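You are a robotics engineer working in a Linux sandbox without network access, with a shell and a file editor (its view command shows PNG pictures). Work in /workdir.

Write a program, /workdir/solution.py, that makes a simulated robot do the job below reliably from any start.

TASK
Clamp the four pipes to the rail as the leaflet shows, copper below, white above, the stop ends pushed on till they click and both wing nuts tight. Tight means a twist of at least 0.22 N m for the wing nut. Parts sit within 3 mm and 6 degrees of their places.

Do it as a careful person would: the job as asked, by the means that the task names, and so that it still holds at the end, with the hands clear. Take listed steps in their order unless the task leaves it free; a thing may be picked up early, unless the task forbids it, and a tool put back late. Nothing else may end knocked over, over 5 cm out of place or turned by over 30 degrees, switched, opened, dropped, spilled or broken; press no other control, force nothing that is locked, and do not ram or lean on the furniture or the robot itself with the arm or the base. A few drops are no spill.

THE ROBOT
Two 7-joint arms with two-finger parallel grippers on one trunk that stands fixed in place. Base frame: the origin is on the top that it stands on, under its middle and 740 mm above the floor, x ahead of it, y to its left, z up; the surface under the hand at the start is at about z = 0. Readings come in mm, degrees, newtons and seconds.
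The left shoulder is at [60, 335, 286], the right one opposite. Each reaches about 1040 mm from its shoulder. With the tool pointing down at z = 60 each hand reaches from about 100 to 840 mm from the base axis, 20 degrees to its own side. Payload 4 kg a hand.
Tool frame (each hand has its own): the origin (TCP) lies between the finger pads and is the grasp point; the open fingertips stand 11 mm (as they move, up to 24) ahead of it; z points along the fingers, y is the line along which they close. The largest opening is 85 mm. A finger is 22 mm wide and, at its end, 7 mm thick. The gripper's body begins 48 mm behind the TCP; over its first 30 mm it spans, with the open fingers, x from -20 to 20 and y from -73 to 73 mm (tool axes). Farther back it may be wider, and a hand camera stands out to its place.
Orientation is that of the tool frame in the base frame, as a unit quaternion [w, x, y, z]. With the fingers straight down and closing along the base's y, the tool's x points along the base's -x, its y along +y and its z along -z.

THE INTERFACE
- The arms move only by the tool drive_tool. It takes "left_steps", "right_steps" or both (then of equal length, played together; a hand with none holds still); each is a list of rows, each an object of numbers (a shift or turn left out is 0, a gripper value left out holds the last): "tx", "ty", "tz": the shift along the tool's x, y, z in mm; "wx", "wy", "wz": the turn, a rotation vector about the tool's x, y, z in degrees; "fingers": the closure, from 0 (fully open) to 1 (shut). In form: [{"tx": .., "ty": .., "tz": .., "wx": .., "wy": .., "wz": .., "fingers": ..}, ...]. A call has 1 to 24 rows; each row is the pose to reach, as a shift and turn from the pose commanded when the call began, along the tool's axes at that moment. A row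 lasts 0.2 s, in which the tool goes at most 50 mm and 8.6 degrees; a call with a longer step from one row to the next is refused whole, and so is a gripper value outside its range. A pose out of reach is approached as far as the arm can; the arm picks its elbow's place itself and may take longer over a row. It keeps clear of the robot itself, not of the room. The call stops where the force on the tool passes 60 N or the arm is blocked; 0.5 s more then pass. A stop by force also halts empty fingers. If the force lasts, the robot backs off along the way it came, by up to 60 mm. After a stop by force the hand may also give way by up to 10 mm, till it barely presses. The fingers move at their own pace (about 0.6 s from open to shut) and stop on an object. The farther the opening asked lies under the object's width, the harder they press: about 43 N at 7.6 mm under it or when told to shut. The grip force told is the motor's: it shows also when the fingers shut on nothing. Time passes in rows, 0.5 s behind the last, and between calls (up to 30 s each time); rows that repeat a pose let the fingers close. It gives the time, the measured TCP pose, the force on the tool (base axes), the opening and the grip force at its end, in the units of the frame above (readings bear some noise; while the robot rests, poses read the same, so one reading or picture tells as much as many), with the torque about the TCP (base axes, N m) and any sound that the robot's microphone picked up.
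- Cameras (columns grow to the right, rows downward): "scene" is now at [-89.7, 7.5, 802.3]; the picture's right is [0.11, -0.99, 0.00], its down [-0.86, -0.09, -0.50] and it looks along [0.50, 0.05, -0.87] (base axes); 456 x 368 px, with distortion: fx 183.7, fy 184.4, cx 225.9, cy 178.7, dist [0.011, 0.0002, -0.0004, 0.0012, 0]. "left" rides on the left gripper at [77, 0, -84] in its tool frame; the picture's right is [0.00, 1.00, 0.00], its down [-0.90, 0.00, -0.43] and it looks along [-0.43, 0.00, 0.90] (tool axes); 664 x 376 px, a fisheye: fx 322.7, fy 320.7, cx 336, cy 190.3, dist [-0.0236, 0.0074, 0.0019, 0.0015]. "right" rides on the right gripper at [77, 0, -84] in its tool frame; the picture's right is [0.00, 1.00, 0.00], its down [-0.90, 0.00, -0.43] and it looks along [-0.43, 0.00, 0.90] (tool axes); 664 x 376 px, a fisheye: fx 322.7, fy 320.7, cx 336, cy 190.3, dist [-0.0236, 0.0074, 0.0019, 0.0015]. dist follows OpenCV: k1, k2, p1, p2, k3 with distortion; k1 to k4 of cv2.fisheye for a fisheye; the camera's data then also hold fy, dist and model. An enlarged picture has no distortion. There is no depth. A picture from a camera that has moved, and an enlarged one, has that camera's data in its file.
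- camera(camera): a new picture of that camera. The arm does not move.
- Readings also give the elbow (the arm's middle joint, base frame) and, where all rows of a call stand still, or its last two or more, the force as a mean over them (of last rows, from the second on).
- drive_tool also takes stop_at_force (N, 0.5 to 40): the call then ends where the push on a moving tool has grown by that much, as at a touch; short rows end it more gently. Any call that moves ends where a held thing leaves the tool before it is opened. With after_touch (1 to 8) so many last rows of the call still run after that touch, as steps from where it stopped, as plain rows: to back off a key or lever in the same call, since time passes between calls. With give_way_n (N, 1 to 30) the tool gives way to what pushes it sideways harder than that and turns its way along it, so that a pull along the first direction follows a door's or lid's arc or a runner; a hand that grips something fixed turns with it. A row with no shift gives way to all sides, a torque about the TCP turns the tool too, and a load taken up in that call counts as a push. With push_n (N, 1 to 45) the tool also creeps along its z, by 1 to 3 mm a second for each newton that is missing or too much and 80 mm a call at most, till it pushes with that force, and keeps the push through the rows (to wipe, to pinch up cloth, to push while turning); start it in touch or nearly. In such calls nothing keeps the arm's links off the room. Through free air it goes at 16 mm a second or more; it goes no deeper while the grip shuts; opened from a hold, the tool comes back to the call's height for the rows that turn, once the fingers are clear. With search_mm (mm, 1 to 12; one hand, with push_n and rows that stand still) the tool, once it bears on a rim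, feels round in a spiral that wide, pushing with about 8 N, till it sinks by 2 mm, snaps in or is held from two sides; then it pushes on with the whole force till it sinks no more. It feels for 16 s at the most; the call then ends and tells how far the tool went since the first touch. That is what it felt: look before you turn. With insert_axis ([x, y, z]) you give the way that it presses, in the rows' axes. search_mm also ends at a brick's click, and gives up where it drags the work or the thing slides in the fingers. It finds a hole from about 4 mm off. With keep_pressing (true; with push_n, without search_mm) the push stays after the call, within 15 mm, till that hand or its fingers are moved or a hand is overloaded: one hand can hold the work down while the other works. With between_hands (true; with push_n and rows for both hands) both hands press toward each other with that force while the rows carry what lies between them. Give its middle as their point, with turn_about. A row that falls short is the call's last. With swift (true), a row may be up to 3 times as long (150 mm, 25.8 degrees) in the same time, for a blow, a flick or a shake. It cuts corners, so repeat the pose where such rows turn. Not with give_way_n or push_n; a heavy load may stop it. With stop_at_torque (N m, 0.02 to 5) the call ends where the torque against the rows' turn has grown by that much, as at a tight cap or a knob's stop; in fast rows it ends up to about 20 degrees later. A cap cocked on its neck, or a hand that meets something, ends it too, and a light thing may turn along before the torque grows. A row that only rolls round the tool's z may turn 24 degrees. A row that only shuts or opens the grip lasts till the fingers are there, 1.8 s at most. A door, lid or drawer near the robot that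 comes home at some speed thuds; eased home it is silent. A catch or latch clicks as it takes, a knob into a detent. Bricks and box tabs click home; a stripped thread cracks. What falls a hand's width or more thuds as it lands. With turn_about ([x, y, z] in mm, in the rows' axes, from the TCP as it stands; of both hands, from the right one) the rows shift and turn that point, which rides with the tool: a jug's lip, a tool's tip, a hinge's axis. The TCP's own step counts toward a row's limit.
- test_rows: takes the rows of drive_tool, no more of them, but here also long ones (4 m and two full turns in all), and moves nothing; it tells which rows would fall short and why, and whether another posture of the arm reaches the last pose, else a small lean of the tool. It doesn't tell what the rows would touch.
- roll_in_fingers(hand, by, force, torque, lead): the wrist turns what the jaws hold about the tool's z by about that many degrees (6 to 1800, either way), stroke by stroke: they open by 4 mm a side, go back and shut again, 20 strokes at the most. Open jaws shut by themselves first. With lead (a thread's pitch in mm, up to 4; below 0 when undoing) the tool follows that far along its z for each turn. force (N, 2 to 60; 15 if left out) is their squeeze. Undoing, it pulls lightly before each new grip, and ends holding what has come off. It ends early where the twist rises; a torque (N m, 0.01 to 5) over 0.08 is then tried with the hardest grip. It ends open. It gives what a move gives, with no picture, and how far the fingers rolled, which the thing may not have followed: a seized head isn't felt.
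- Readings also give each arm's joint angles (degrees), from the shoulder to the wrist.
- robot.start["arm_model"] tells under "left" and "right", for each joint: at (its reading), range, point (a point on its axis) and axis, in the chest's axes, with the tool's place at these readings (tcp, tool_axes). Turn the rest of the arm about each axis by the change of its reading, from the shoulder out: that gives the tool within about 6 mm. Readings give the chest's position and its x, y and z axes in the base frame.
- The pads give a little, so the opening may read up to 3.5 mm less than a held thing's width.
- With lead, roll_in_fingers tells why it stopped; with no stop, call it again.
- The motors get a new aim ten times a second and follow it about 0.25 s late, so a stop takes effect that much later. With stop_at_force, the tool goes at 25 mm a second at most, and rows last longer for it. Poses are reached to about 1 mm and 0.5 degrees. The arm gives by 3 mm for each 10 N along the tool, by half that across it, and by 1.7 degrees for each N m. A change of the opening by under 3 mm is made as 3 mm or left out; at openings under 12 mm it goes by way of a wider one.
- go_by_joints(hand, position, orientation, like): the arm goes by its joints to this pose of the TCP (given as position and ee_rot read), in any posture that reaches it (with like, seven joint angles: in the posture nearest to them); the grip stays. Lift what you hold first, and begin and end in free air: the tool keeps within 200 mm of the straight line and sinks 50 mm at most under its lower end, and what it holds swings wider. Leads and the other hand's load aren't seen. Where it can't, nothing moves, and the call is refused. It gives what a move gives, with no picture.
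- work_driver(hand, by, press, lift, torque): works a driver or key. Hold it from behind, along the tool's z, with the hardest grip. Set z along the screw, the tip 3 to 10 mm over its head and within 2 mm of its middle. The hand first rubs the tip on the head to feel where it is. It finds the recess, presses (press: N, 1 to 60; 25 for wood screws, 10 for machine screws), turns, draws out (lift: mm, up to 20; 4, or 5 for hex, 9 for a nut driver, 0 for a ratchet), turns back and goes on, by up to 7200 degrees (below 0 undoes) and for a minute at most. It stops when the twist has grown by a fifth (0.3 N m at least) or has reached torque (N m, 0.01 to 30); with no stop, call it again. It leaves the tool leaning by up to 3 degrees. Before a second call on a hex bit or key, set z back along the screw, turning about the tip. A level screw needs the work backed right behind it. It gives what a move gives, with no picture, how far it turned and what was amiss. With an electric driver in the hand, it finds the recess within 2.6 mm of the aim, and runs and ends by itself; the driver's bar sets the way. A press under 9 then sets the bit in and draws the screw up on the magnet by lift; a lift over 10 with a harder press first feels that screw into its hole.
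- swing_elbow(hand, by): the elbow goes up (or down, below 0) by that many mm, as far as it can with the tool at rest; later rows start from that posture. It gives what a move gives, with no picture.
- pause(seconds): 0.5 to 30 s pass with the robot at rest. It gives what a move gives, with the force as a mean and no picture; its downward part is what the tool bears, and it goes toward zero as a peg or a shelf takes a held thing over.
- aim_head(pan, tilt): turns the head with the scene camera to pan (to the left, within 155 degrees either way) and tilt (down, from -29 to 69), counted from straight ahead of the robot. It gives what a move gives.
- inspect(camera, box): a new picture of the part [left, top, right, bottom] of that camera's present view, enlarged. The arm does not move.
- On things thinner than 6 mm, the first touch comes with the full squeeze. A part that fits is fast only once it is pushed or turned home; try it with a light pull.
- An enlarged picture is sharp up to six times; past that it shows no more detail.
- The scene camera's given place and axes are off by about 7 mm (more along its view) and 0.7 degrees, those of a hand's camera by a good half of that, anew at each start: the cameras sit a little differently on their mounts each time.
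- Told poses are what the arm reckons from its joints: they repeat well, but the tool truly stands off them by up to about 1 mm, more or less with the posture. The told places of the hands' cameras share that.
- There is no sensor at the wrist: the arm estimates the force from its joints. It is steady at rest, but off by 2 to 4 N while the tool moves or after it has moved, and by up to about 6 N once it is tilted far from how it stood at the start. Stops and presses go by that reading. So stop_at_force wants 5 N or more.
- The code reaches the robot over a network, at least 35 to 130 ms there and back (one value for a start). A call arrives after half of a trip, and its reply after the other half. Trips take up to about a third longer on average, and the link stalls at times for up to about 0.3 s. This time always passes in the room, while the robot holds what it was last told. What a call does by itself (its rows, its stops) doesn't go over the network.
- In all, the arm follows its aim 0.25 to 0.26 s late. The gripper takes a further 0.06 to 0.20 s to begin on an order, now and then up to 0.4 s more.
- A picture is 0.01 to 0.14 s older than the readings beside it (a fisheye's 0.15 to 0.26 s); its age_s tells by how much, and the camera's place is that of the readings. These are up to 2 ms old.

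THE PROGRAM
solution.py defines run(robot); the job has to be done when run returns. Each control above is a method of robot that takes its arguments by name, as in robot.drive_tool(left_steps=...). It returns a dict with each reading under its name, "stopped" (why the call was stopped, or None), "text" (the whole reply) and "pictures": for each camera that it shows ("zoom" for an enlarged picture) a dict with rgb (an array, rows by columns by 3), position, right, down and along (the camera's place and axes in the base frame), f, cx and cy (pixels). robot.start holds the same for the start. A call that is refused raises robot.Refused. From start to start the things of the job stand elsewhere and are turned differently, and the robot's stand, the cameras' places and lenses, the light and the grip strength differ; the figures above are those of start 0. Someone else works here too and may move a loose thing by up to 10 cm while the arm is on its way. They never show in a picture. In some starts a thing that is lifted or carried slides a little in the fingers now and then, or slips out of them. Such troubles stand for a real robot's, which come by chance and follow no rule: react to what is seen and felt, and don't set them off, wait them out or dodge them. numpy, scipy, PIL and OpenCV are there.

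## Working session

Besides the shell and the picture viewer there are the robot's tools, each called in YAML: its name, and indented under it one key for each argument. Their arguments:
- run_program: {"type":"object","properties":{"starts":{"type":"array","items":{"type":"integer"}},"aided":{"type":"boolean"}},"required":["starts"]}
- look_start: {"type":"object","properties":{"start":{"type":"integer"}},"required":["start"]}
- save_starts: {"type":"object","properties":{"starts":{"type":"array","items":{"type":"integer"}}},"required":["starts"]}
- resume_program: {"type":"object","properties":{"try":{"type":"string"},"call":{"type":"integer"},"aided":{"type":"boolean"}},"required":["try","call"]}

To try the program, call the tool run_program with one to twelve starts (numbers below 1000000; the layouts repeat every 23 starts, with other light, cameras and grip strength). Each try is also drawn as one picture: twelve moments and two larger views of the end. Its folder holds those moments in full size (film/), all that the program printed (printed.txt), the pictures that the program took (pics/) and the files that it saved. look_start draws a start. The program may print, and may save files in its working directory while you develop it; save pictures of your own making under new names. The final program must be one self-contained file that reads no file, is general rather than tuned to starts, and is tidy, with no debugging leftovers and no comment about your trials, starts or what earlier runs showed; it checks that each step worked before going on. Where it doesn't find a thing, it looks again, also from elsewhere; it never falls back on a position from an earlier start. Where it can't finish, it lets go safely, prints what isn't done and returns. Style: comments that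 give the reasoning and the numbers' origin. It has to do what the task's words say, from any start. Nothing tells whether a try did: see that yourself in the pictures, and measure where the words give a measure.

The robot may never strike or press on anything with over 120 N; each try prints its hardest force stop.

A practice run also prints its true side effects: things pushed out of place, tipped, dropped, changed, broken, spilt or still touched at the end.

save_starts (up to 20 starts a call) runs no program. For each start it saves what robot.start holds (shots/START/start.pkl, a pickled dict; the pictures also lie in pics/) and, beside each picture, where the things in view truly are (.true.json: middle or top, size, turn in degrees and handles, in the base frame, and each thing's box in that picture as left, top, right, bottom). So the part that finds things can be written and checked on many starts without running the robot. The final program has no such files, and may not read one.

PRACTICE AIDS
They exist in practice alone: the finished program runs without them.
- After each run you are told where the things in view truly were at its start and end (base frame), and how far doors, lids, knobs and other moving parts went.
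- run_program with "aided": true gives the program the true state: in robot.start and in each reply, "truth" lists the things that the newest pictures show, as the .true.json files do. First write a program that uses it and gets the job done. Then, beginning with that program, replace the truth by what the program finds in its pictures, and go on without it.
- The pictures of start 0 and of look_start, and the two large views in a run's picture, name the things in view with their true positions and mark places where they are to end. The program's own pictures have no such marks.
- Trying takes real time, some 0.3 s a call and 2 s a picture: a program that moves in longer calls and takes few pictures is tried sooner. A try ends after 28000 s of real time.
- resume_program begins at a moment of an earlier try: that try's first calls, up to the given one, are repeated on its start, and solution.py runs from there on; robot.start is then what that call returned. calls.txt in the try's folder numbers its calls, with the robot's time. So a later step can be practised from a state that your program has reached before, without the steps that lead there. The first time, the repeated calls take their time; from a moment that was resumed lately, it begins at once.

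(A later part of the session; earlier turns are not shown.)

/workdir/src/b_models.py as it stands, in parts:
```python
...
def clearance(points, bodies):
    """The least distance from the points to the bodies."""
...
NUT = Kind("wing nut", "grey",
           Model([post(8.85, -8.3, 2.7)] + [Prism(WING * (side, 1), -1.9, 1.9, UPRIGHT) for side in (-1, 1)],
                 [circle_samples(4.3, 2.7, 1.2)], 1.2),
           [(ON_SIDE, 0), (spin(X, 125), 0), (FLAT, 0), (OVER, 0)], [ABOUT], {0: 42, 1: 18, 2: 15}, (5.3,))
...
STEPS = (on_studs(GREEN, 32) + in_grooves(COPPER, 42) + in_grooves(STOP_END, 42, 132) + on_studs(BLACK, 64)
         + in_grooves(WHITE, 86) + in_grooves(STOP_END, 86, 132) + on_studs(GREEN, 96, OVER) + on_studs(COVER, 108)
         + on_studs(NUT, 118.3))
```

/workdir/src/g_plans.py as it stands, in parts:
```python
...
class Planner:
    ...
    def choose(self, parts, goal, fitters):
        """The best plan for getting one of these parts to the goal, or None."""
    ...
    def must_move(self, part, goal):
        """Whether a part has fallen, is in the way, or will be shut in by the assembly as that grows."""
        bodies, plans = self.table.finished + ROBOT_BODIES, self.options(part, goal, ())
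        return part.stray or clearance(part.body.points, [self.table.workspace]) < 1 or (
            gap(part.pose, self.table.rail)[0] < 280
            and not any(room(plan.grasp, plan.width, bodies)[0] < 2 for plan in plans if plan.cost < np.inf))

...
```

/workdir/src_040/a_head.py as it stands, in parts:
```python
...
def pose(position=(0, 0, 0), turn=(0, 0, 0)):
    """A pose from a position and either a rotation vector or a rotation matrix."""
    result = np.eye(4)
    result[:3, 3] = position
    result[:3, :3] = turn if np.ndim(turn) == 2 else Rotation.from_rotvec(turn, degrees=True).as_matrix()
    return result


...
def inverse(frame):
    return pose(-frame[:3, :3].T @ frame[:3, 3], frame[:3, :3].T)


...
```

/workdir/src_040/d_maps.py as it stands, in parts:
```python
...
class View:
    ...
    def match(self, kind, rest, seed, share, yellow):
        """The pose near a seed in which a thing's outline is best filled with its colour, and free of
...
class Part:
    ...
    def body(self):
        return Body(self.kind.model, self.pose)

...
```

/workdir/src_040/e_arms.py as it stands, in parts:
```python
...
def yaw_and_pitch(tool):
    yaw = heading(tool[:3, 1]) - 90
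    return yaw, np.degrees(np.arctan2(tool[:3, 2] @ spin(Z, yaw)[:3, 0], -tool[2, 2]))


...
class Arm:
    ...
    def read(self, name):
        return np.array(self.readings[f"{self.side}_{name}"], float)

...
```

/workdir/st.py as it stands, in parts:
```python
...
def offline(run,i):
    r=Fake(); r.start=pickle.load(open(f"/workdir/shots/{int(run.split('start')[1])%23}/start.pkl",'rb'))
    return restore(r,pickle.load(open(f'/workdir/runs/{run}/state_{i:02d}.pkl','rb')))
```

```bash
cd /workdir && cat show.sh; grep -n "SAVED 1[01]" runs/041_start30/printed.txt; awk '/SAVED 10/{f=1} f' runs/041_start30/printed.txt | cut -c1-150 | head -90
```

```text
#!/bin/sh
# show.sh run from_call to_call
grep -v -e stroke -e '  push' -e '^\[[0-9]* [0-9]*s\]      ' -e '^Setback' -e '  short' -e '~~' /workdir/runs/$1/printed.txt | sed 's/np.float32//g;s/np.float64//g;s/((/(/g;s/))/)/g;s/  */ /g' | awk -v a=$2 -v b=$3 '/^\[/{n=substr($1,2)+0} n>=a && n<=b' | cut -c1-${4:-125}
136:SAVED 10 call 430 cpu 188 wall 1085
162:SAVED 11 call 497 cpu 202 wall 1268
SAVED 10 call 430 cpu 188 wall 1085
[433 826s] examine stop end 0.94 [  0.    -0.53   4.72 -89.72   0.     0.  ]
[433 826s] pick right stop end 6.78 [ 488.16 -334.41   25.3 ] [-256.17   45.  ] 50 False
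[437 834s]   short 0.5 [-0.9  1.9  0.8]
[439 836s] set down 3.77 [615. -70.  15.] [-240.  -45.]
[442 843s] in hand stop end 0.96 [-0.59 -0.42  1.79  0.    1.13 -0.  ] 30
[445 850s]   short 1.51 [ 1.6 -0.6  3.2]
[454 867s] examine stop end 0.96 [-0.01 -0.04  0.    0.    0.   -0.05]
[454 867s] pick left stop end 1.01 [615.03 -69.99  27.93] [-240.05    0.  ] 50 True
[458 874s]   short 0.47 [ 1.  -1.5 -0.4]
[463 880s] in hand stop end 0.94 [-0.52  0.06  0.42 -0.    0.52 -0.  ] 30
[469 891s] in hand stop end 0.93 [-0.36  0.04  0.45  0.   -0.02  0.  ] 30
[473 900s]   mouth [0. 0.] 0.16 [3.9 0.7 1.3]
[475 903s]   push -179.46 2.1 1.77 [-2.23 -0.36  0.02  0.06 -0.15 -0.  ] [ 1.4  -0.14 -0.2   0.12 -0.05  0.14] None None
[476 904s]   push -178.54 5.43 4.1 [-2.23 -0.14  0.12  0.08 -0.4  -0.  ] [ 2.2   0.28 -0.61  0.21  0.17  0.24] None None
[477 905s]   push -176.7 7.13 7.21 [-2.02 -0.27 -0.08  0.17 -0.19 -0.  ] [ 2.38  0.14 -0.33  0.01 -0.    0.15] None None
[478 906s]   push -173.74 7.27 9.89 [-1.74  0.17  0.22  0.17 -0.19 -0.  ] [ 1.57 -0.57 -1.03 -0.25  0.34 -0.24] None None
[479 907s]   push -171.26 10.95 10.68 [-2.09 -0.03  0.12 -0.17  0.19  0.  ] [ 1.08 -0.   -0.45  0.08  0.21 -0.11] None None
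[480 908s]   push -171.26 16.53 13.43 [-2.66 -0.1   0.03 -0.13 -0.32  0.26] [ 2.4   0.21 -0.74  0.19  0.17 -0.01] None None
[481 909s]   push -170.41 18.94 15.91 [-3.01 -0.1   0.03  0.04 -0.51  0.26] [ 2.55  0.21 -0.66 -0.05  0.15  0.15] None None
[482 910s]   push -170.2 23.26 19.79 [-3.15 -0.09  0.33 -0.02 -0.36  0.  ] [ 3.15  0.28 -0.95 -0.11  0.29  0.16] None None
[483 911s]   push -168.43 25.93 23.67 [-2.09 -0.15  0.42  0.32 -0.13  0.15] [ 3.22 -0.14 -1.46 -0.04  0.51  0.  ] None None
   !! 484 drive_tool snap None
[484 912s]   push -164.9 26.22 25.52 [-1.38 -0.35  0.41 -0.11  0.04 -0.11] [ 2.44  0.07 -0.44  0.31  0.12  0.13] snap None
[497 933s] review stop end 0.79 0.99 [-0.08 -0.47 -0.   -0.    0.    0.29]
[497 933s] review white pipe 0.7 0.88 [-0.79 -0.43 -0.   -0.   -0.   -0.03]
SAVED 11 call 497 cpu 202 wall 1268
[500 938s] examine stop end 0.91 [ 0.    1.85 -0.71  6.05  0.   -0.  ]
[500 938s] pick right stop end 6.77 [453.55 104.97  25.3 ] [-44.54 -45.  ] 50 False
[505 947s]   short 0.3 [-0.4  0.8  0.1]
[507 950s] set down 3.07 [440.  105.   14.8] [-30.  45.]
[510 956s] in hand stop end 0.94 [ 0.69 -0.34 -0.81 -0.   -0.5  -0.  ] 30
[512 962s]   short 0.26 [2.  0.3 3.9]
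[520 976s] examine stop end 0.97 [-0.92  0.33 -0.   -0.   -0.   -0.15]
[520 976s] pick left stop end 3.04 [440.97 104.82  27.72] [-209.85    0.  ] 50 True
[524 983s]   short 0.08 [ 1.  -1.1  1.6]
[529 988s] in hand stop end 0.95 [-0.44  0.03  0.5  -0.    0.06  0.  ] 30
[536 1002s] in hand stop end 0.95 [-0.33  0.03  0.41  0.   -0.02  0.  ] 30
[540 1011s]   mouth [0. 0.] 0.61 [ 1.6  2.1 -0.7]
[542 1014s]   push -178.9 2.75 2.75 [-2.66  0.07 -0.01  0.02 -0.26 -0.  ] [ 0.73 -0.35 -0.41 -0.01 -0.   -0.11] None None
[543 1015s]   push -177.97 6.0 5.16 [-2.16 -0.2   0.09 -0.02 -0.36  0.15] [ 1.61  0.28 -0.74  0.1   0.21  0.14] None None
[544 1016s]   push -174.65 5.08 6.15 [-0.68  0.03  0.2  -0.11  0.04  0.15] [ 1.62  0.28 -0.64  0.1   0.21  0.14] None None
[545 1017s]   push -171.68 7.63 7.63 [-1.81  0.11  0.09 -0.04 -0.11  0.04] [ 0.91 -0.07 -0.13 -0.11  0.04  0.01] None None
[546 1018s]   push -171.68 9.67 9.47 [-2.94  0.18  0.19  0.08 -0.41  0.15] [ 1.92 -0.   -0.58 -0.06  0.15  0.  ] None None
[547 1019s]   push -170.98 12.72 12.29 [-2.59  0.33  0.09  0.38 -0.28  0.04] [ 2.63 -0.   -0.58  0.04  0.11 -0.  ] None None
[548 1020s]   push -170.06 16.47 16.18 [-2.94 -0.02  0.09 -0.02 -0.36 -0.21] [ 2.69 -0.   -1.19  0.08  0.46  0.14] None None
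[549 1022s]   push -167.09 16.54 18.8 [-1.1  -0.07  0.2  -0.15 -0.06  0.04] [ 2.65  0.21 -0.98  0.08  0.46  0.14] None None
   !! 550 drive_tool snap None
[550 1022s]   push -164.68 18.87 21.41 [-2.16 -0.06  0.09 -0.15 -0.06  0.15] [ 2.13  0.07 -0.61  0.1   0.21  0.14] snap None
   ~~ 553 time_s: 1025.6 left_position: [309.2, -74.9, 157.2] left_ee_rot: [0.004, 0.925, -0.379, 0.001] left_wrist_force: [0.7, -1.3, -0.3] left_mome
Setback: the left hand can't rise.
[553 1026s] SETBACK the left hand can't rise
   ~~ 555 time_s: 1027.5 left_position: [309.2, -74.9, 156.9] left_ee_rot: [0.004, 0.925, -0.379, 0.001] left_wrist_force: [0.7, -1.3, -0.3] left_mome
[568 1049s] review stop end 0.77 1.0 [-2.41 -0.21 -0.   -0.    0.    0.38]
[568 1049s] review white pipe 0.71 0.89 [-1.71 -0.22 -0.   -0.   -0.   -0.02]
[585 1080s]   push -164.47 1.78 2.12 [-2.8   0.07  0.09 -0.04 -0.11  0.11] [ 1.44  0.35 -0.4   0.11 -0.04 -0.01] None None
[586 1080s]   push -164.4 5.74 5.59 [-3.08  0.15 -0.31  0.02 -0.26  0.11] [ 2.27  0.21 -0.61  0.21 -0.09 -0.01] None None
[587 1082s]   push -164.33 10.33 10.11 [-3.15  0.01 -0.21  0.14 -0.55  0.26] [ 3.04  0.42 -0.72  0.26  0.02 -0.02] None None
[588 1083s]   push -164.33 15.12 13.99 [-3.36 -0.2   0.19 -0.34 -0.23 -0.  ] [ 3.56 -0.64 -1.6  -0.24  0.35 -0.13] None None
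[589 1084s]   push -164.26 19.79 18.02 [-3.79 -0.13  0.19  0.23 -0.34  0.  ] [ 3.73 -0.22 -1.42  0.18  0.42 -0.01] None None
[590 1085s]   push -163.84 24.67 23.33 [-3.29  0.16  0.09  0.4  -0.54  0.  ] [ 4.02 -0.08 -1.36  0.33  0.49  0.08] None None
[591 1086s]   push -163.84 30.11 29.33 [-3.58  0.02  0.09  0.1  -0.66  0.11] [ 4.5  -0.22 -1.02  0.08  0.47  0.21] None None
[592 1087s]   push -163.76 36.62 33.93 [-3.86 -0.26  0.39  0.04 -0.51  0.36] [ 4.51 -0.01 -1.43  0.14  0.57  0.35] None None
[593 1088s]   push -163.48 40.08 37.88 [-3.65 -0.05  0.49 -0.01 -0.62  0.  ] [ 4.6  -0.79 -1.34  0.21  0.79  0.09] None None
[594 1089s]   push -163.41 40.85 40.84 [-3.93  0.02  0.49 -0.09 -0.83 -0.11] [ 4.64 -0.79 -1.05  0.12  0.57  0.1 ] None None
[595 1090s]   push -163.27 41.06 41.89 [-4.    0.02  0.49  0.16 -0.81 -0.11] [ 4.5  -0.79 -1.03  0.26  0.63 -0.02] None None
[596 1091s]   push -163.2 41.84 44.0 [-4.14  0.02  0.48  0.16 -0.81 -0.25] [ 4.29 -0.72 -1.    0.42  0.7   0.08] None None
[597 1092s]   push -163.2 40.93 44.36 [-4.21 -0.05  0.48  0.01 -0.87 -0.25] [ 4.05 -0.79 -1.17  0.18  1.05 -0.05] None None
   !! 598 drive_tool None stopped in row 2 (right hand): the arm was blocked; the commanded pose is now the measured one
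[598 1094s]   push -162.99 0.56 -0.28 [-4.28 -0.33  0.28 -0.2  -0.79 -0.15] [ 3.57 -0.71 -1.    0.03  0.73 -0.3 ] None stopped in row 2 (right hand): 
Setback: the stop end didn't click.
[604 1101s] SETBACK the stop end didn't click
[617 1117s] review stop end 0.66 0.97 [-0.19 -0.44 -0.    0.    0.    0.12]
[617 1117s] review white pipe 0.62 0.9 [-0.44 -0.05 -0.   -0.   -0.   -0.18]
[631 1140s]   push -163.98 0.99 2.75 [-2.66 -0.07 -0.21  0.06 -0.15  0.  ] [ 1.47 -0.07 -0.21  0.15  0.06 -0.01] None None
[632 1141s]   push -163.84 5.08 5.94 [-2.72 -0.34 -0.31 -0.02 -0.36  0.11] [ 2.56  0.07 -0.57  0.26  0.01  0.03] None None
[633 1142s]   push -164.05 10.03 8.91 [-3.29 -0.2  -0.11  0.14 -0.55  0.36] [ 3.44  0.43 -0.89  0.31  0.12  0.13] None None
[634 1143s]   push -163.91 14.19 14.34 [-3.79  0.01  0.08  0.04 -0.51  0.  ] [ 3.44 -0.21 -1.4   0.06  0.46 -0.11] None None
[635 1144s]   push -163.63 20.62 18.58 [-3.29  0.02  0.19 -0.13 -0.32 -0.  ] [ 3.82 -0.63 -1.76 -0.11  0.66 -0.1 ] None None
[636 1145s]   push -163.56 25.15 23.04 [-3.65  0.09  0.08  0.21 -0.7   0.15] [ 4.16 -0.21 -1.4   0.02  0.62  0.11] None None
[637 1146s]   push -163.42 29.39 28.06 [-3.93  0.16  0.18  0.19 -0.45  0.  ] [ 4.04 -0.28 -1.69 -0.05  0.77  0.11] None None
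[638 1147s]   push -162.64 33.0 33.36 [-2.94  0.38  0.49  0.29 -0.49  0.  ] [ 4.42  0.   -1.04  0.08  0.46  0.15] None None
[639 1148s]   push -162.43 38.52 38.73 [-3.93  0.31  0.58  0.04 -0.51  0.36] [ 4.26 -0.28 -1.21 -0.09  0.65  0.16] None None
[640 1149s]   push -162.29 39.58 40.48 [-3.79  0.24  0.48  0.14 -0.55  0.11] [ 4.38 -0.21 -0.83  0.19  0.42  0.14] None None
[641 1150s]   push -161.93 39.87 42.45 [-3.86  0.1   0.58 -0.01 -0.62 -0.11] [ 4.17 -0.28 -0.8   0.24  0.53  0.24] None None
[642 1151s]   push -161.29 40.07 44.0 [-3.86 -0.18  0.48 -0.16 -0.68 -0.11] [ 3.65 -0.35 -0.93  0.38  0.59  0.12] None None
[643 1152s]   push -161.15 40.71 43.72 [-4.07 -0.26  0.48 -0.05 -0.72 -0.26] [ 3.44 -0.42 -0.9   0.2   0.78 -0.01] None None
   !! 644 drive_tool None stopped in row 2 (right hand): the arm was blocked; the commanded pose is now the measured one
[644 1154s]   push -160.37 -0.57 -0.64 [-3.43 -0.39  0.28  0.06 -0.77  0.  ] [ 3.25 -0.35 -0.77 -0.01  0.62 -0.25] None stopped in row 2 (right hand):
Setback: the stop end didn't click.
```

```bash
cd /workdir && grep -n "~~ 553" runs/041_start30/printed.txt | cut -c1-900; sed -n '/^553/p' runs/041_start30/calls.txt | cut -c1-400; echo; ./show.sh 041_start31 0 260 150 | grep -v "review\|in hand\|entry\|seat" | head -60; ./show.sh 041_start31 640 760 170 | head -30
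```

```text
185:   ~~ 553 time_s: 1025.6 left_position: [309.2, -74.9, 157.2] left_ee_rot: [0.004, 0.925, -0.379, 0.001] left_wrist_force: [0.7, -1.3, -0.3] left_moment: [0.31, 0.02, 0.02] left_width: 38.0 left_grip_force: 0.1 left_joint angles: [22.4, 47.7, -64.2, 92.7, 45.3, 68.8, -51.7] left_elbow: [347.0, 220.9, 573.0] l [22.4, 47.7, -64.2, 92.7, 45.3, 68.8, -51.7] [52.8, 40.2, 57.0, 112.1, -46.3, 59.7, -16.5] [233.0, -116.0, 603.9] [347.0, 220.9, 573.0]
553 1025.6 s drive_tool

[91 155s] MODE plain
[91 155s] cal [-2.66 -0.77 -3.05 0.41 -0.46 -0.06] [ 418.41 -149.4 -0.14 0. 0. 134.9 ]
[91 155s] cal [ 2.32 0.03 -2.37 -0.04 -0.28 -0.11] [ 416.08 -148.33 -0.03 0. 0. 135.01]
SAVED 0 call 91 cpu 51 wall 245
[94 166s] examine green clamp half 0.87 [-1.66 -0.41 0. 0. -0. 0.13]
[94 166s] pick right green clamp half 2.76 [ 92.54 180.75 30.93] [43.03 0. ] 50 True
[101 178s] SETBACK the right hand closed to 0 mm instead of 30
[116 202s] examine green clamp half 0.95 [ 1.74 0.62 -0. 0. -0. 179.82]
[116 202s] pick right green clamp half 3.8 [216.63 363.73 30.93] [-153.47 0. ] 50 True
SAVED 1 call 134 cpu 69 wall 331
[138 244s] examine green clamp half 0.9 [ 1.34 -0.28 0. 0. 0. -0.49]
[138 244s] pick right green clamp half 6.77 [ 59.77 224.57 32.96] [39. 15.] 50 True
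SAVED 2 call 157 cpu 76 wall 387
[157 276s] clear stop end [-138.26 4.57 14.14]
[160 283s] examine stop end 0.93 [ 0. 1.44 -0.23 -89.09 0. -0. ]
[160 283s] pick right stop end 11.17 [ 521.52 -256.96 25.3 ] [-28.55 -45. ] 50 False
[166 295s] set down 9.12 [440. 70. 15.] [-60. 45.]
[173 310s] clear black clamp [185.71 -47.17 22.14]
[176 315s] examine black clamp 0.95 [-2.55 -1.42 -0. -0. 0. 0.36]
[176 315s] pick right black clamp 12.33 [318.36 13.76 37.93] [6.63 0. ] 50 False
[182 324s] set down 9.06 [160. 140. 22.] [0. 0.]
[192 343s] examine copper pipe 0.87 [ 0.88 -0.06 -0. 0. -0. 0.65]
[192 343s] pick right copper pipe 0.98 [ 685.29 -232.91 38.19] [-159.6 0. ] 42 True
SAVED 3 call 209 cpu 94 wall 492
[212 377s] examine copper pipe 0.84 [ 1.11 0.3 -0. 0. -0. 0.43]
[212 377s] pick right copper pipe 1.24 [ 705.42 -289.18 38.19] [-159.56 0. ] 42 True
SAVED 4 call 228 cpu 98 wall 527
[233 412s] examine stop end 0.96 [ 0.91 -4.5 0. 0. 0. 0. ]
[233 412s] pick left stop end 1.01 [443.44 73.04 27.93] [-240. 0.] 50 True
[253 443s] mouth [0. 0.] 0.14 [-1.7 1.3 1.3]
 !! 263 drive_tool snap None
[648 1087s] in hand cover 0.92 [ 0.03 -0.11 -0.17 -0. -0.67 0. ] 30
[650 1091s] entry [0. 0.] -0.38 [-0.4 1.4 -0.6]
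[651 1093s] seat -1.74 [-0.1 2.4 3.4]
[656 1097s] review cover 0.65 1.0 [-0.87 0.18 -0.07 0.11 -0.1 -0.38]
SAVED 15 call 656 cpu 189 wall 1484
[659 1103s] examine cover 1.0 [ -3.38 -0.92 0. -0. 0. -179.47]
[659 1103s] pick right cover 2.31 [251.81 199.76 32.93] [22.12 0. ] 50 True
[671 1126s] in hand cover 0.95 [-0.68 -0.63 0.51 -0. -0.7 0. ] 30
[673 1130s] entry [0. 0.] -0.52 [ 0.5 0.7 -1.8]
[674 1132s] seat -2.1 [ 0.5 -1.4 -0.4]
[679 1136s] review cover 0.63 1.0 [ 0.47 -0.77 -0.18 0.05 0.07 -0.18]
SAVED 16 call 679 cpu 193 wall 1531
[682 1140s] examine wing nut 0.91 [-1.18 -0.06 -1.16 -0.36 6.86 2.69]
[682 1140s] pick right wing nut 7.31 [547.26 -22.32 25.02] [-185.33 15. ] 52 False
[690 1152s] set down 2.66 [510. 35. 8.3] [-240. -60.]
[693 1158s] in hand wing nut 0.94 [-0.31 -0.44 -0.72 0. -1.17 -0. ] 42
[701 1173s] examine wing nut 0.94 [ 0.34 3.22 0. 0. 0. -178.78]
[701 1173s] pick right wing nut 2.29 [508.7 37.97 27.18] [-149.11 0. ] 38 True
[711 1185s] in hand wing nut 0.92 [-0.04 -0.4 -0.04 0. -0.72 0. ] 18
[715 1192s] touch [0. 0.] -0.52 144.6 [-0.9 0.2 2.9]
[718 1199s] pull 142.9 142.9 [ 2.1 -0.5 -4. ] [-0.06 -0.2 0.04]
SAVED 17 call 787 cpu 200 wall 1750
```

```bash
cd /workdir && ./show.sh 041_start44 130 175 150; ./show.sh 041_start44 745 835 150; ./show.sh 041_start27 135 165 150
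```

```text
[132 256s] set down 9.15 [370. 245. 14.8] [-210. 45.]
[135 261s] in hand stop end 0.98 [ 0.24 -0.17 -0.61 0. -0.29 0. ] 30
[139 269s] clear wing nut [ 94.27 -80.26 9.32]
[142 277s] examine wing nut 0.93 [ 0.26 0.06 -1.21 -0.06 0.25 10.53]
[142 277s] pick right wing nut 21.8 [408.56 49.78 25.27] [-109.56 15. ] 52 False
[148 290s] SETBACK the right hand met something on its way to the wing nut
[158 301s] review copper pipe 0.12 0.0 [16.38 -0.52 -0. 0. 0. -0.11]
[158 301s] clear wing nut [140.49 17.35 9.32]
[161 309s] examine wing nut 0.94 [ 0.03 0.15 1.81 -4.86 13.93 21.48]
[161 309s] pick right wing nut 11.16 [293.97 10.21 24.96] [-5.22 15. ] 52 False
[170 323s] set down 11.12 [650. -35. 8.3] [-240. -60.]
[174 333s] in hand wing nut 0.95 [-0.72 -0.1 1.85 -0. 1.11 0. ] 42
[753 1276s] examine wing nut 0.96 [ 3.51 0. -0.48 0. 1.12 -19.54]
[753 1276s] pick right wing nut 9.28 [ 412.71 -285.94 25.05] [-238.83 15. ] 52 False
 !! 760 drive_tool None stopped in row 1 (right hand): the held thing left the tool; the commanded pose is now the measured one
[761 1289s] SETBACK the right hand closed to 17 mm instead of 42
[771 1300s] review wing nut 0.23 0.95 [ 0.32 0.09 -1.74 -0. -0. 3.84]
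[781 1315s] stray wing nut [(0.81), (0.76), (0.81), (0.76), (0.81), (0.76), (0.81), (0.76), (0.81), (0.76)]
[781 1315s] clear wing nut [-90.57 135.9 9.59]
[781 1315s] pick left wing nut 2.35 [ 385.45 -238.16 25.26] [0.35 0. ] 41 False
[791 1347s] SETBACK the left hand closed to 18 mm instead of 15
[801 1357s] review wing nut 0.2 0.93 [ 0.54 0.45 -0.15 0. 0. -8.06]
[805 1365s] examine wing nut 0.94 [ 0.51 0.15 0.01 0.53 -1.75 -0.62]
[805 1365s] pick left wing nut 9.12 [ 384.35 -232.6 22.9 ] [-90.01 0. ] 52 False
[814 1380s] set down 4.33 [ 300. -210. 8.31] [-180. -60.]
[817 1387s] in hand wing nut 0.92 [-0.1 0.27 0.73 -0. -0.84 -0. ] 41
[819 1392s] SETBACK the wing nut slipped out of the left hand
[829 1402s] review wing nut 0.2 0.97 [ 0.42 -0.34 0.9 -0. -0. 0.5 ]
[832 1405s] examine wing nut 0.97 [-0.39 0.59 0. -0. 0. 0.87]
[832 1405s] pick left wing nut 2.13 [ 225.02 -211.13 27.18] [-151.08 0. ] 38 True
[137 246s] clear black clamp [175.51 72.21 21.96]
[141 251s] examine black clamp 0.98 [ 0.09 -0.66 -0. 0. 0. 0.17]
[141 251s] pick right black clamp 12.9 [242.56 -3.98 37.93] [-148.37 0. ] 50 False
[146 258s] SETBACK the right hand met something on its way to the black clamp
[156 267s] review copper pipe 0.16 0.0 [16.66 -0.16 -0. 0. -0. 0.36]
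[159 272s] examine copper pipe 0.82 [-0.11 0.21 0. -0. -0. -0.27]
[159 272s] pick right copper pipe 0.98 [ 687.25 -178.04 38.19] [-160.5 0. ] 42 True
```

```bash
cd /workdir && cat > nutstat.py <<'E'
import re,sys,glob,collections
for d in sorted(sum([glob.glob(f'runs/{r}_*') for r in sys.argv[1:]],[])):
    try: L=open(d+'/printed.txt').read().split('\n')
    except: continue
    out=[]
    for i,l in enumerate(L):
        m=re.match(r'\[(\d+) (\d+)s\] pick (\w+) wing nut (\S+) \[(.*?)\] \[(.*?)\] (\d+) False',l)
        if not m: continue
        pitch=round(float(m[6].split()[1])); res='?'; op=''; t0=None
        for k in L[i+1:i+14]:
            t=re.match(r'\[(\d+) (\d+)s\]',k)
            if 'short' in k and t0 is None and t: t0=int(t[2])
            if 'in hand' in k: op=k.split()[-1]
            if 'SETBACK' in k: res=('SLIP%d'%(int(t[2])-t0) if 'slipped' in k else 'CLOSE'+k.split('closed to ')[1].split()[0] if 'closed' in k else 'MET' if 'met' in k else 'SB'); break
            if 'examine' in k or 'pick' in k or 'clear' in k: res='ok'; break
        out.append(f"p{pitch}/o{m[7]}/{op}:{res}")
    if out: print(d[5:],' '.join(out))
E
python nutstat.py 034 035 036 037 038 039 041
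```

```text
034_start5 p-45/o62/42:ok
034_start6 p45/o62/42:ok p45/o62/42:ok
034_start7 p0/o37/17:ok p45/o62/41:SLIP15 p30/o62/42:ok p45/o62/41:ok
034_start9 p-45/o62/42:ok p45/o62/42:ok
035_start10 p15/o37/17:ok
035_start11 p45/o62/42:ok p45/o62/42:ok
035_start12 p-45/o62/42:ok p45/o62/42:ok
035_start15 p45/o62/42:ok p0/o37/16:ok p45/o62/:CLOSE4
035_start16 p45/o62/42:ok p45/o62/42:ok
038_start17 p0/o37/16:ok p45/o62/41:ok p0/o62/42:ok p45/o62/:CLOSE0
038_start18 p-45/o62/42:ok p45/o62/42:ok
038_start20 p-45/o62/42:ok p-45/o62/42:ok
038_start21 p30/o25/:CLOSE11 p30/o62/:CLOSE17 p15/o62/:CLOSE28 p15/o62/:CLOSE28 p30/o62/:CLOSE28 p30/o62/:CLOSE28 p-15/o41/11:ok p45/o62/:CLOSE17 p30/o62/42:ok p-45/o62/41:ok
038_start22 p-45/o62/:SLIP3 p-45/o62/42:ok p-45/o62/42:ok
038_start37 p0/o62/42:ok p45/o62/42:ok p0/o37/16:ok p45/o62/41:ok
039_start10 p15/o35/17:ok
039_start17 p-45/o62/42:ok p15/o62/42:ok p0/o62/42:ok p-45/o62/42:ok p0/o42/17:ok p0/o62/:CLOSE17 p45/o62/42:ok
039_start4 p-30/o35/:SB
039_start5 p30/o62/:CLOSE0 p0/o62/41:ok
039_start7 p15/o62/42:ok p0/o62/42:ok p0/o62/41:ok p30/o62/42:ok p0/o62/41:ok
039_start8 p15/o62/:SB p0/o62/:CLOSE0
041_start15 p15/o52/42:ok p45/o52/42:ok p-45/o52/42:ok p45/o52/42:ok p0/o52/42:ok p45/o52/42:ok p15/o52/42:ok p45/o52/42:ok p0/o52/41:SLIP17 p45/o52/42:ok p0/o52/42:ok
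041_start27 p15/o52/42:ok p-45/o52/42:ok
041_start31 p15/o52/42:ok
041_start40 p-15/o52/42:ok p15/o52/42:ok
041_start44 p15/o52/:MET p15/o52/42:ok p0/o62/42:ok p15/o52/:CLOSE17 p0/o41/:CLOSE18 p0/o52/41:SLIP15
041_start6 p15/o52/42:ok p0/o52/:CLOSE0 p15/o52/42:ok p0/o52/41:SLIP12 p45/o52/42:ok p-45/o52/42:ok p0/o52/:SLIP5
```

```bash
cd /workdir && ./show.sh 041_start31 787 850 170 | head -12; cat st.py; cat > t31.py <<'E'
from st import *
for step in (2,17):
    job=offline('041_start31',step); T=job.table
    for p in T.loose:
        if p.kind is NUT: 
            print(step,p.pose[:3,3].round(),(inverse(T.rail)@p.pose)[:3].round(2),p.trust,p.stray)
            g=STEPS[17][1]
            print(' must_move',job.planner.must_move(p,g), 'ws',clearance(p.body.points,[T.workspace]))
            pl=job.planner.choose([p],g,job.arms); print(' ',pl and (pl.cost,pl.arm.side,yaw_and_pitch(pl.grasp),pl.width,pl.opening))
E
python t31.py
```

```text
[791 1329s] examine wing nut 0.77 [ 4.93 2.17 0.55 -0.77 3.93 17.25]
[797 1362s] examine wing nut 0.9 [ 10.61 -3.84 5.05 -9.81 -46.34 -17.34]
[803 1402s] examine wing nut 0.9 [ 10.98 -2.46 5.05 -5.98 -46.59 -11. ]
[809 1444s] examine wing nut 0.86 [ 10.96 -3.54 4.73 -12.56 -45.66 -15.9 ]
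[815 1478s] examine wing nut 0.92 [ 4.55 0.41 -0.44 1.53 -17.4 4.88]
[821 1512s] examine wing nut 0.9 [ 11.48 -3.37 4.92 -7.39 -47.98 -14.98]
[827 1550s] examine wing nut 0.91 [ 10.68 -3.83 5.79 -9.23 -47.21 -17.41]
[833 1585s] examine wing nut 0.91 [ 11.48 -2.14 6.32 -5.73 -45.99 -8.52]
[836 1613s] SETBACK no wing nut could be got ready
[846 1623s] review wing nut 0.2 0.99 [ 0.38 -0.19 1.45 0. 0. -4.17]
[846 1623s] clear wing nut [-23.6 -82.17 8.96]
[849 1634s] examine wing nut 0.91 [ 9.37 -4.21 4.78 -11.12 -46.72 -21.69]
# offline job from a saved state: job=offline('035_start14',15)
exec(open('/workdir/dev.py').read())
_x=open('/workdir/x_log.py').read()
exec(_x[_x.index('KINDS='):_x.index('STATE=None')]); NCALL=[0]
class Fake:
    class Refused(Exception): pass
def offline(run,i):
    r=Fake(); r.start=pickle.load(open(f"/workdir/shots/{int(run.split('start')[1])%23}/start.pkl",'rb'))
    return restore(r,pickle.load(open(f'/workdir/runs/{run}/state_{i:02d}.pkl','rb')))
2 [539. -21.   9.] [[   0.54    0.03   -0.84    6.02]
 [  -0.84   -0.04   -0.54 -176.52]
 [  -0.05    1.      0.      8.96]] 0.7558607 False
 must_move False ws 30.0
  (np.float64(7.977101834341308), 'right', (np.float64(-192.19663552276688), np.float64(15.000000000000021)), 42, 52)
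2 [ 501. -110.    9.] [[ -0.85  -0.31   0.42 -30.4 ]
 [  0.35   0.26   0.9  -86.75]
 [ -0.39   0.91  -0.11   8.96]] 0.64487046 False
 must_move False ws 3.564550618603988
  (np.float64(23.114965371829463), 'right', (np.float64(-157.6371842594263), np.float64(15.000000000000014)), 42, 52)
17 [ 501. -110.    9.] [[ -0.85  -0.31   0.42 -30.4 ]
 [  0.35   0.26   0.9  -86.75]
 [ -0.39   0.91  -0.11   8.96]] 0.64487046 False
 must_move False ws 3.564550618603988
  (np.float64(23.161766899700083), 'right', (np.float64(-157.6371842594263), np.float64(15.000000000000014)), 42, 52)
```

```bash
cd /workdir && python mont.py m.png 3 500 runs/041_start31/fit_0791.jpg runs/041_start31/fit_0797.jpg runs/041_start31/fit_0815.jpg; cat mont.py | head; cat src/d_maps.py | sed -n 95,193p
```

```text
import sys,cv2,numpy as np
out=sys.argv[1]; cols=int(sys.argv[2]); size=int(sys.argv[3]); fs=sys.argv[4:]
ims=[]
for f in fs:
    im=cv2.imread(f); s=size/im.shape[1]; im=cv2.resize(im,None,fx=s,fy=s,interpolation=cv2.INTER_AREA if s<1 else cv2.INTER_CUBIC)
    cv2.putText(im,f.split('/')[-1][:-4],(4,16),0,0.55,(0,255,255),1); ims.append(im)
h=max(i.shape[0] for i in ims)
ims=[cv2.copyMakeBorder(i,0,h-i.shape[0],0,0,0) for i in ims]
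while len(ims)%cols: ims.append(np.zeros_like(ims[0]))
cv2.imwrite(out,np.vstack([np.hstack(ims[r:r+cols]) for r in range(0,len(ims),cols)]))
        rest = shift(*-apply(rest, anchor)[:2]) @ rest
        spot = seed + (self.eye[:2] - seed) * apply(rest, anchor)[2] / self.eye[2]
        reach = 10 if marked else 0.6 * kind.model.radius
        step = min(30, np.degrees(12 / np.linalg.norm(apply(rest, kind.model.points)[:, :2], axis=1).max()))
        yaws = np.arange(0, 360 if marked else 180, step)
        for shifts in (grid(*[span(reach, reach / 4)] * 2), grid(*[span(reach / 4, reach / 12)] * 2)):
            def mean(image, cells):
                return sample(image, cells + shifts[:, None] / CELL).mean(1)

            scores = []
            for yaw in yaws:
                place = pose([*spot, 0], Z * yaw) @ rest
                scores.append(mean(share, self.flat(apply(place, kind.model.core)))
                              - mean(share, halo(self.flat(apply(place, kind.model.points)), 4 / CELL)))
                if marked:
                    scores[-1] *= np.minimum(2 * mean(yellow, self.flat(apply(place, (kind.yellow + anchor) / 2))), 1)
            best = np.unravel_index(np.argmax(scores), np.shape(scores))
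            spot, yaw = spot + shifts[best[1]], yaws[best[0]]
            yaws = yaw + span(step / 2, step / 4)
        return np.max(scores), pose([*spot, 0], Z * yaw) @ rest

    def find(self, kinds, top, least=0.42):
        """The things of these kinds on the table's top, best first; a sure one hides its place from the later ones.
        The small kinds look alike, so for that one of them has to be beyond doubt."""
        matches, found, region = [], [], cv2.dilate(top, np.ones((25, 25), np.uint8))
        for kind in kinds:
            # The floor beyond the top may have the same colour, so that counts for less there.
            shares = self.share(*kind.colours) * np.float32(0.6 + 0.4 * top), self.share("yellow")
            for seed in self.seeds(kind.colours[-1], region):
                rests = [self.match(kind, kind.rests[0], seed, *shares)]
                if least / 2 < rests[0][0]:
                    rests += [self.match(kind, rest, seed, *shares) for rest in kind.rests[1:]]
                best = max(score for score, _ in rests)
                if best > least:
                    matches.append((best, kind, [place for score, place in rests if score > 0.75 * best]))
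        for score, kind, guesses in sorted(matches, key=lambda match: -match[0]):
            if self.filled(Body(kind.model, guesses[0]), self.share(*kind.colours)) > 0.5:
                # From afar, heights are hard to tell, so the likeliest one stands if it fits at all.
                fit = best_fit(self.picture, kind, [guess for guess in guesses if abs(guess - guesses[0])[2, 3] < 0.5])
                if fit.support < 0.55:
                    fit = best_fit(self.picture, kind, guesses)
                found.append(Part(kind, fit.pose, score * fit.support, guesses))
                if found[-1].trust > (CERTAIN if kind in SMALL else SURE):
                    self.cover(found[-1].body)
        return found


POSSIBLE, SURE, CERTAIN = 0.22, 0.45, 0.6   # of a part's trust


class Part:
    """A thing on the table; `trust` says from 0 to 1 how well it has been recognised, and
    `guesses` are other ways in which it may lie. A stray part has fallen, and may lie anyhow."""

    def __init__(self, kind, place, trust=1.0, guesses=(), stray=False):
        self.kind, self.pose, self.trust, self.guesses, self.stray = kind, place, trust, list(guesses), stray

    @property
    def body(self):
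        return Body(self.kind.model, self.pose)

    @property
    def core(self):
        return apply(self.pose, self.kind.model.core)

    @property
    def rank(self):
        """Which of two finds in one place is to stand. A stretch of a pipe may pass for a smaller part."""
        return self.trust * (1.4 if self.kind.model is PIPE_MODEL else 1)

    def overlaps(self, other):
        """Whether, seen from above, a third of either part lies on the other."""
        near = np.linalg.norm((self.core[:, None] - other.core)[..., :2], axis=2) < 6
        return max(near.any(0).mean(), near.any(1).mean()) > 1 / 3


def best_fit(picture, kind, guesses, screens=(), reach=4):
    """The best fit of a thing that rests on something level. An outline hardly tells its ends apart,
    nor a small thing's sides, so the guesses are also tried turned round."""
    turn, fits = min(np.degrees(reach / kind.model.radius), 16), []
    yaws = range(0, 360, 90) if kind in SMALL else (0,) if kind.yellow is not None else (0, 180)
    for guess, yaw in itertools.product(guesses, yaws):
        place = pose(guess[:3, 3], spin(Z, yaw)[:3, :3] @ guess[:3, :3])
        # A nut on its side may roll by 20 degrees, till a wing meets the table.
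        rolls = np.degrees(np.arcsin(place[2, 0])) + span(20, 20) if kind is NUT and abs(place[2, 2]) < 0.5 else [0]
        trials = grid(span(reach, 1.3), span(reach, 1.3), [0], [0], rolls, span(turn, turn / 2))
        # A percent of error in its distance would put a pipe's ends out of the fit's tolerance. So it
        # may float a little, and is afterward brought back to its height along the line of sight.
        floating = 1 if kind.model is PIPE_MODEL else FIXED
        fit = Fit(picture, kind.model, place, level(place),
                  [reach, reach, floating, FIXED, np.ptp(rolls) / 2 + FIXED, 2 * turn], screens, trials)
        sight = fit.pose[:3, 3] - picture.eye
        fit.pose = shift(*-sight * fit.change[2] / sight[2]) @ fit.pose
        fit.merit -= 10 * max(abs(fit.change[2]) - 4, 0)
        fits.append(fit)
    # The first guess is the likeliest, and another has to beat it clearly.
    return max(fits, key=lambda fit: fit.merit + (0.06 * len(fit.points) if fit in fits[:len(yaws)] else 0))
```

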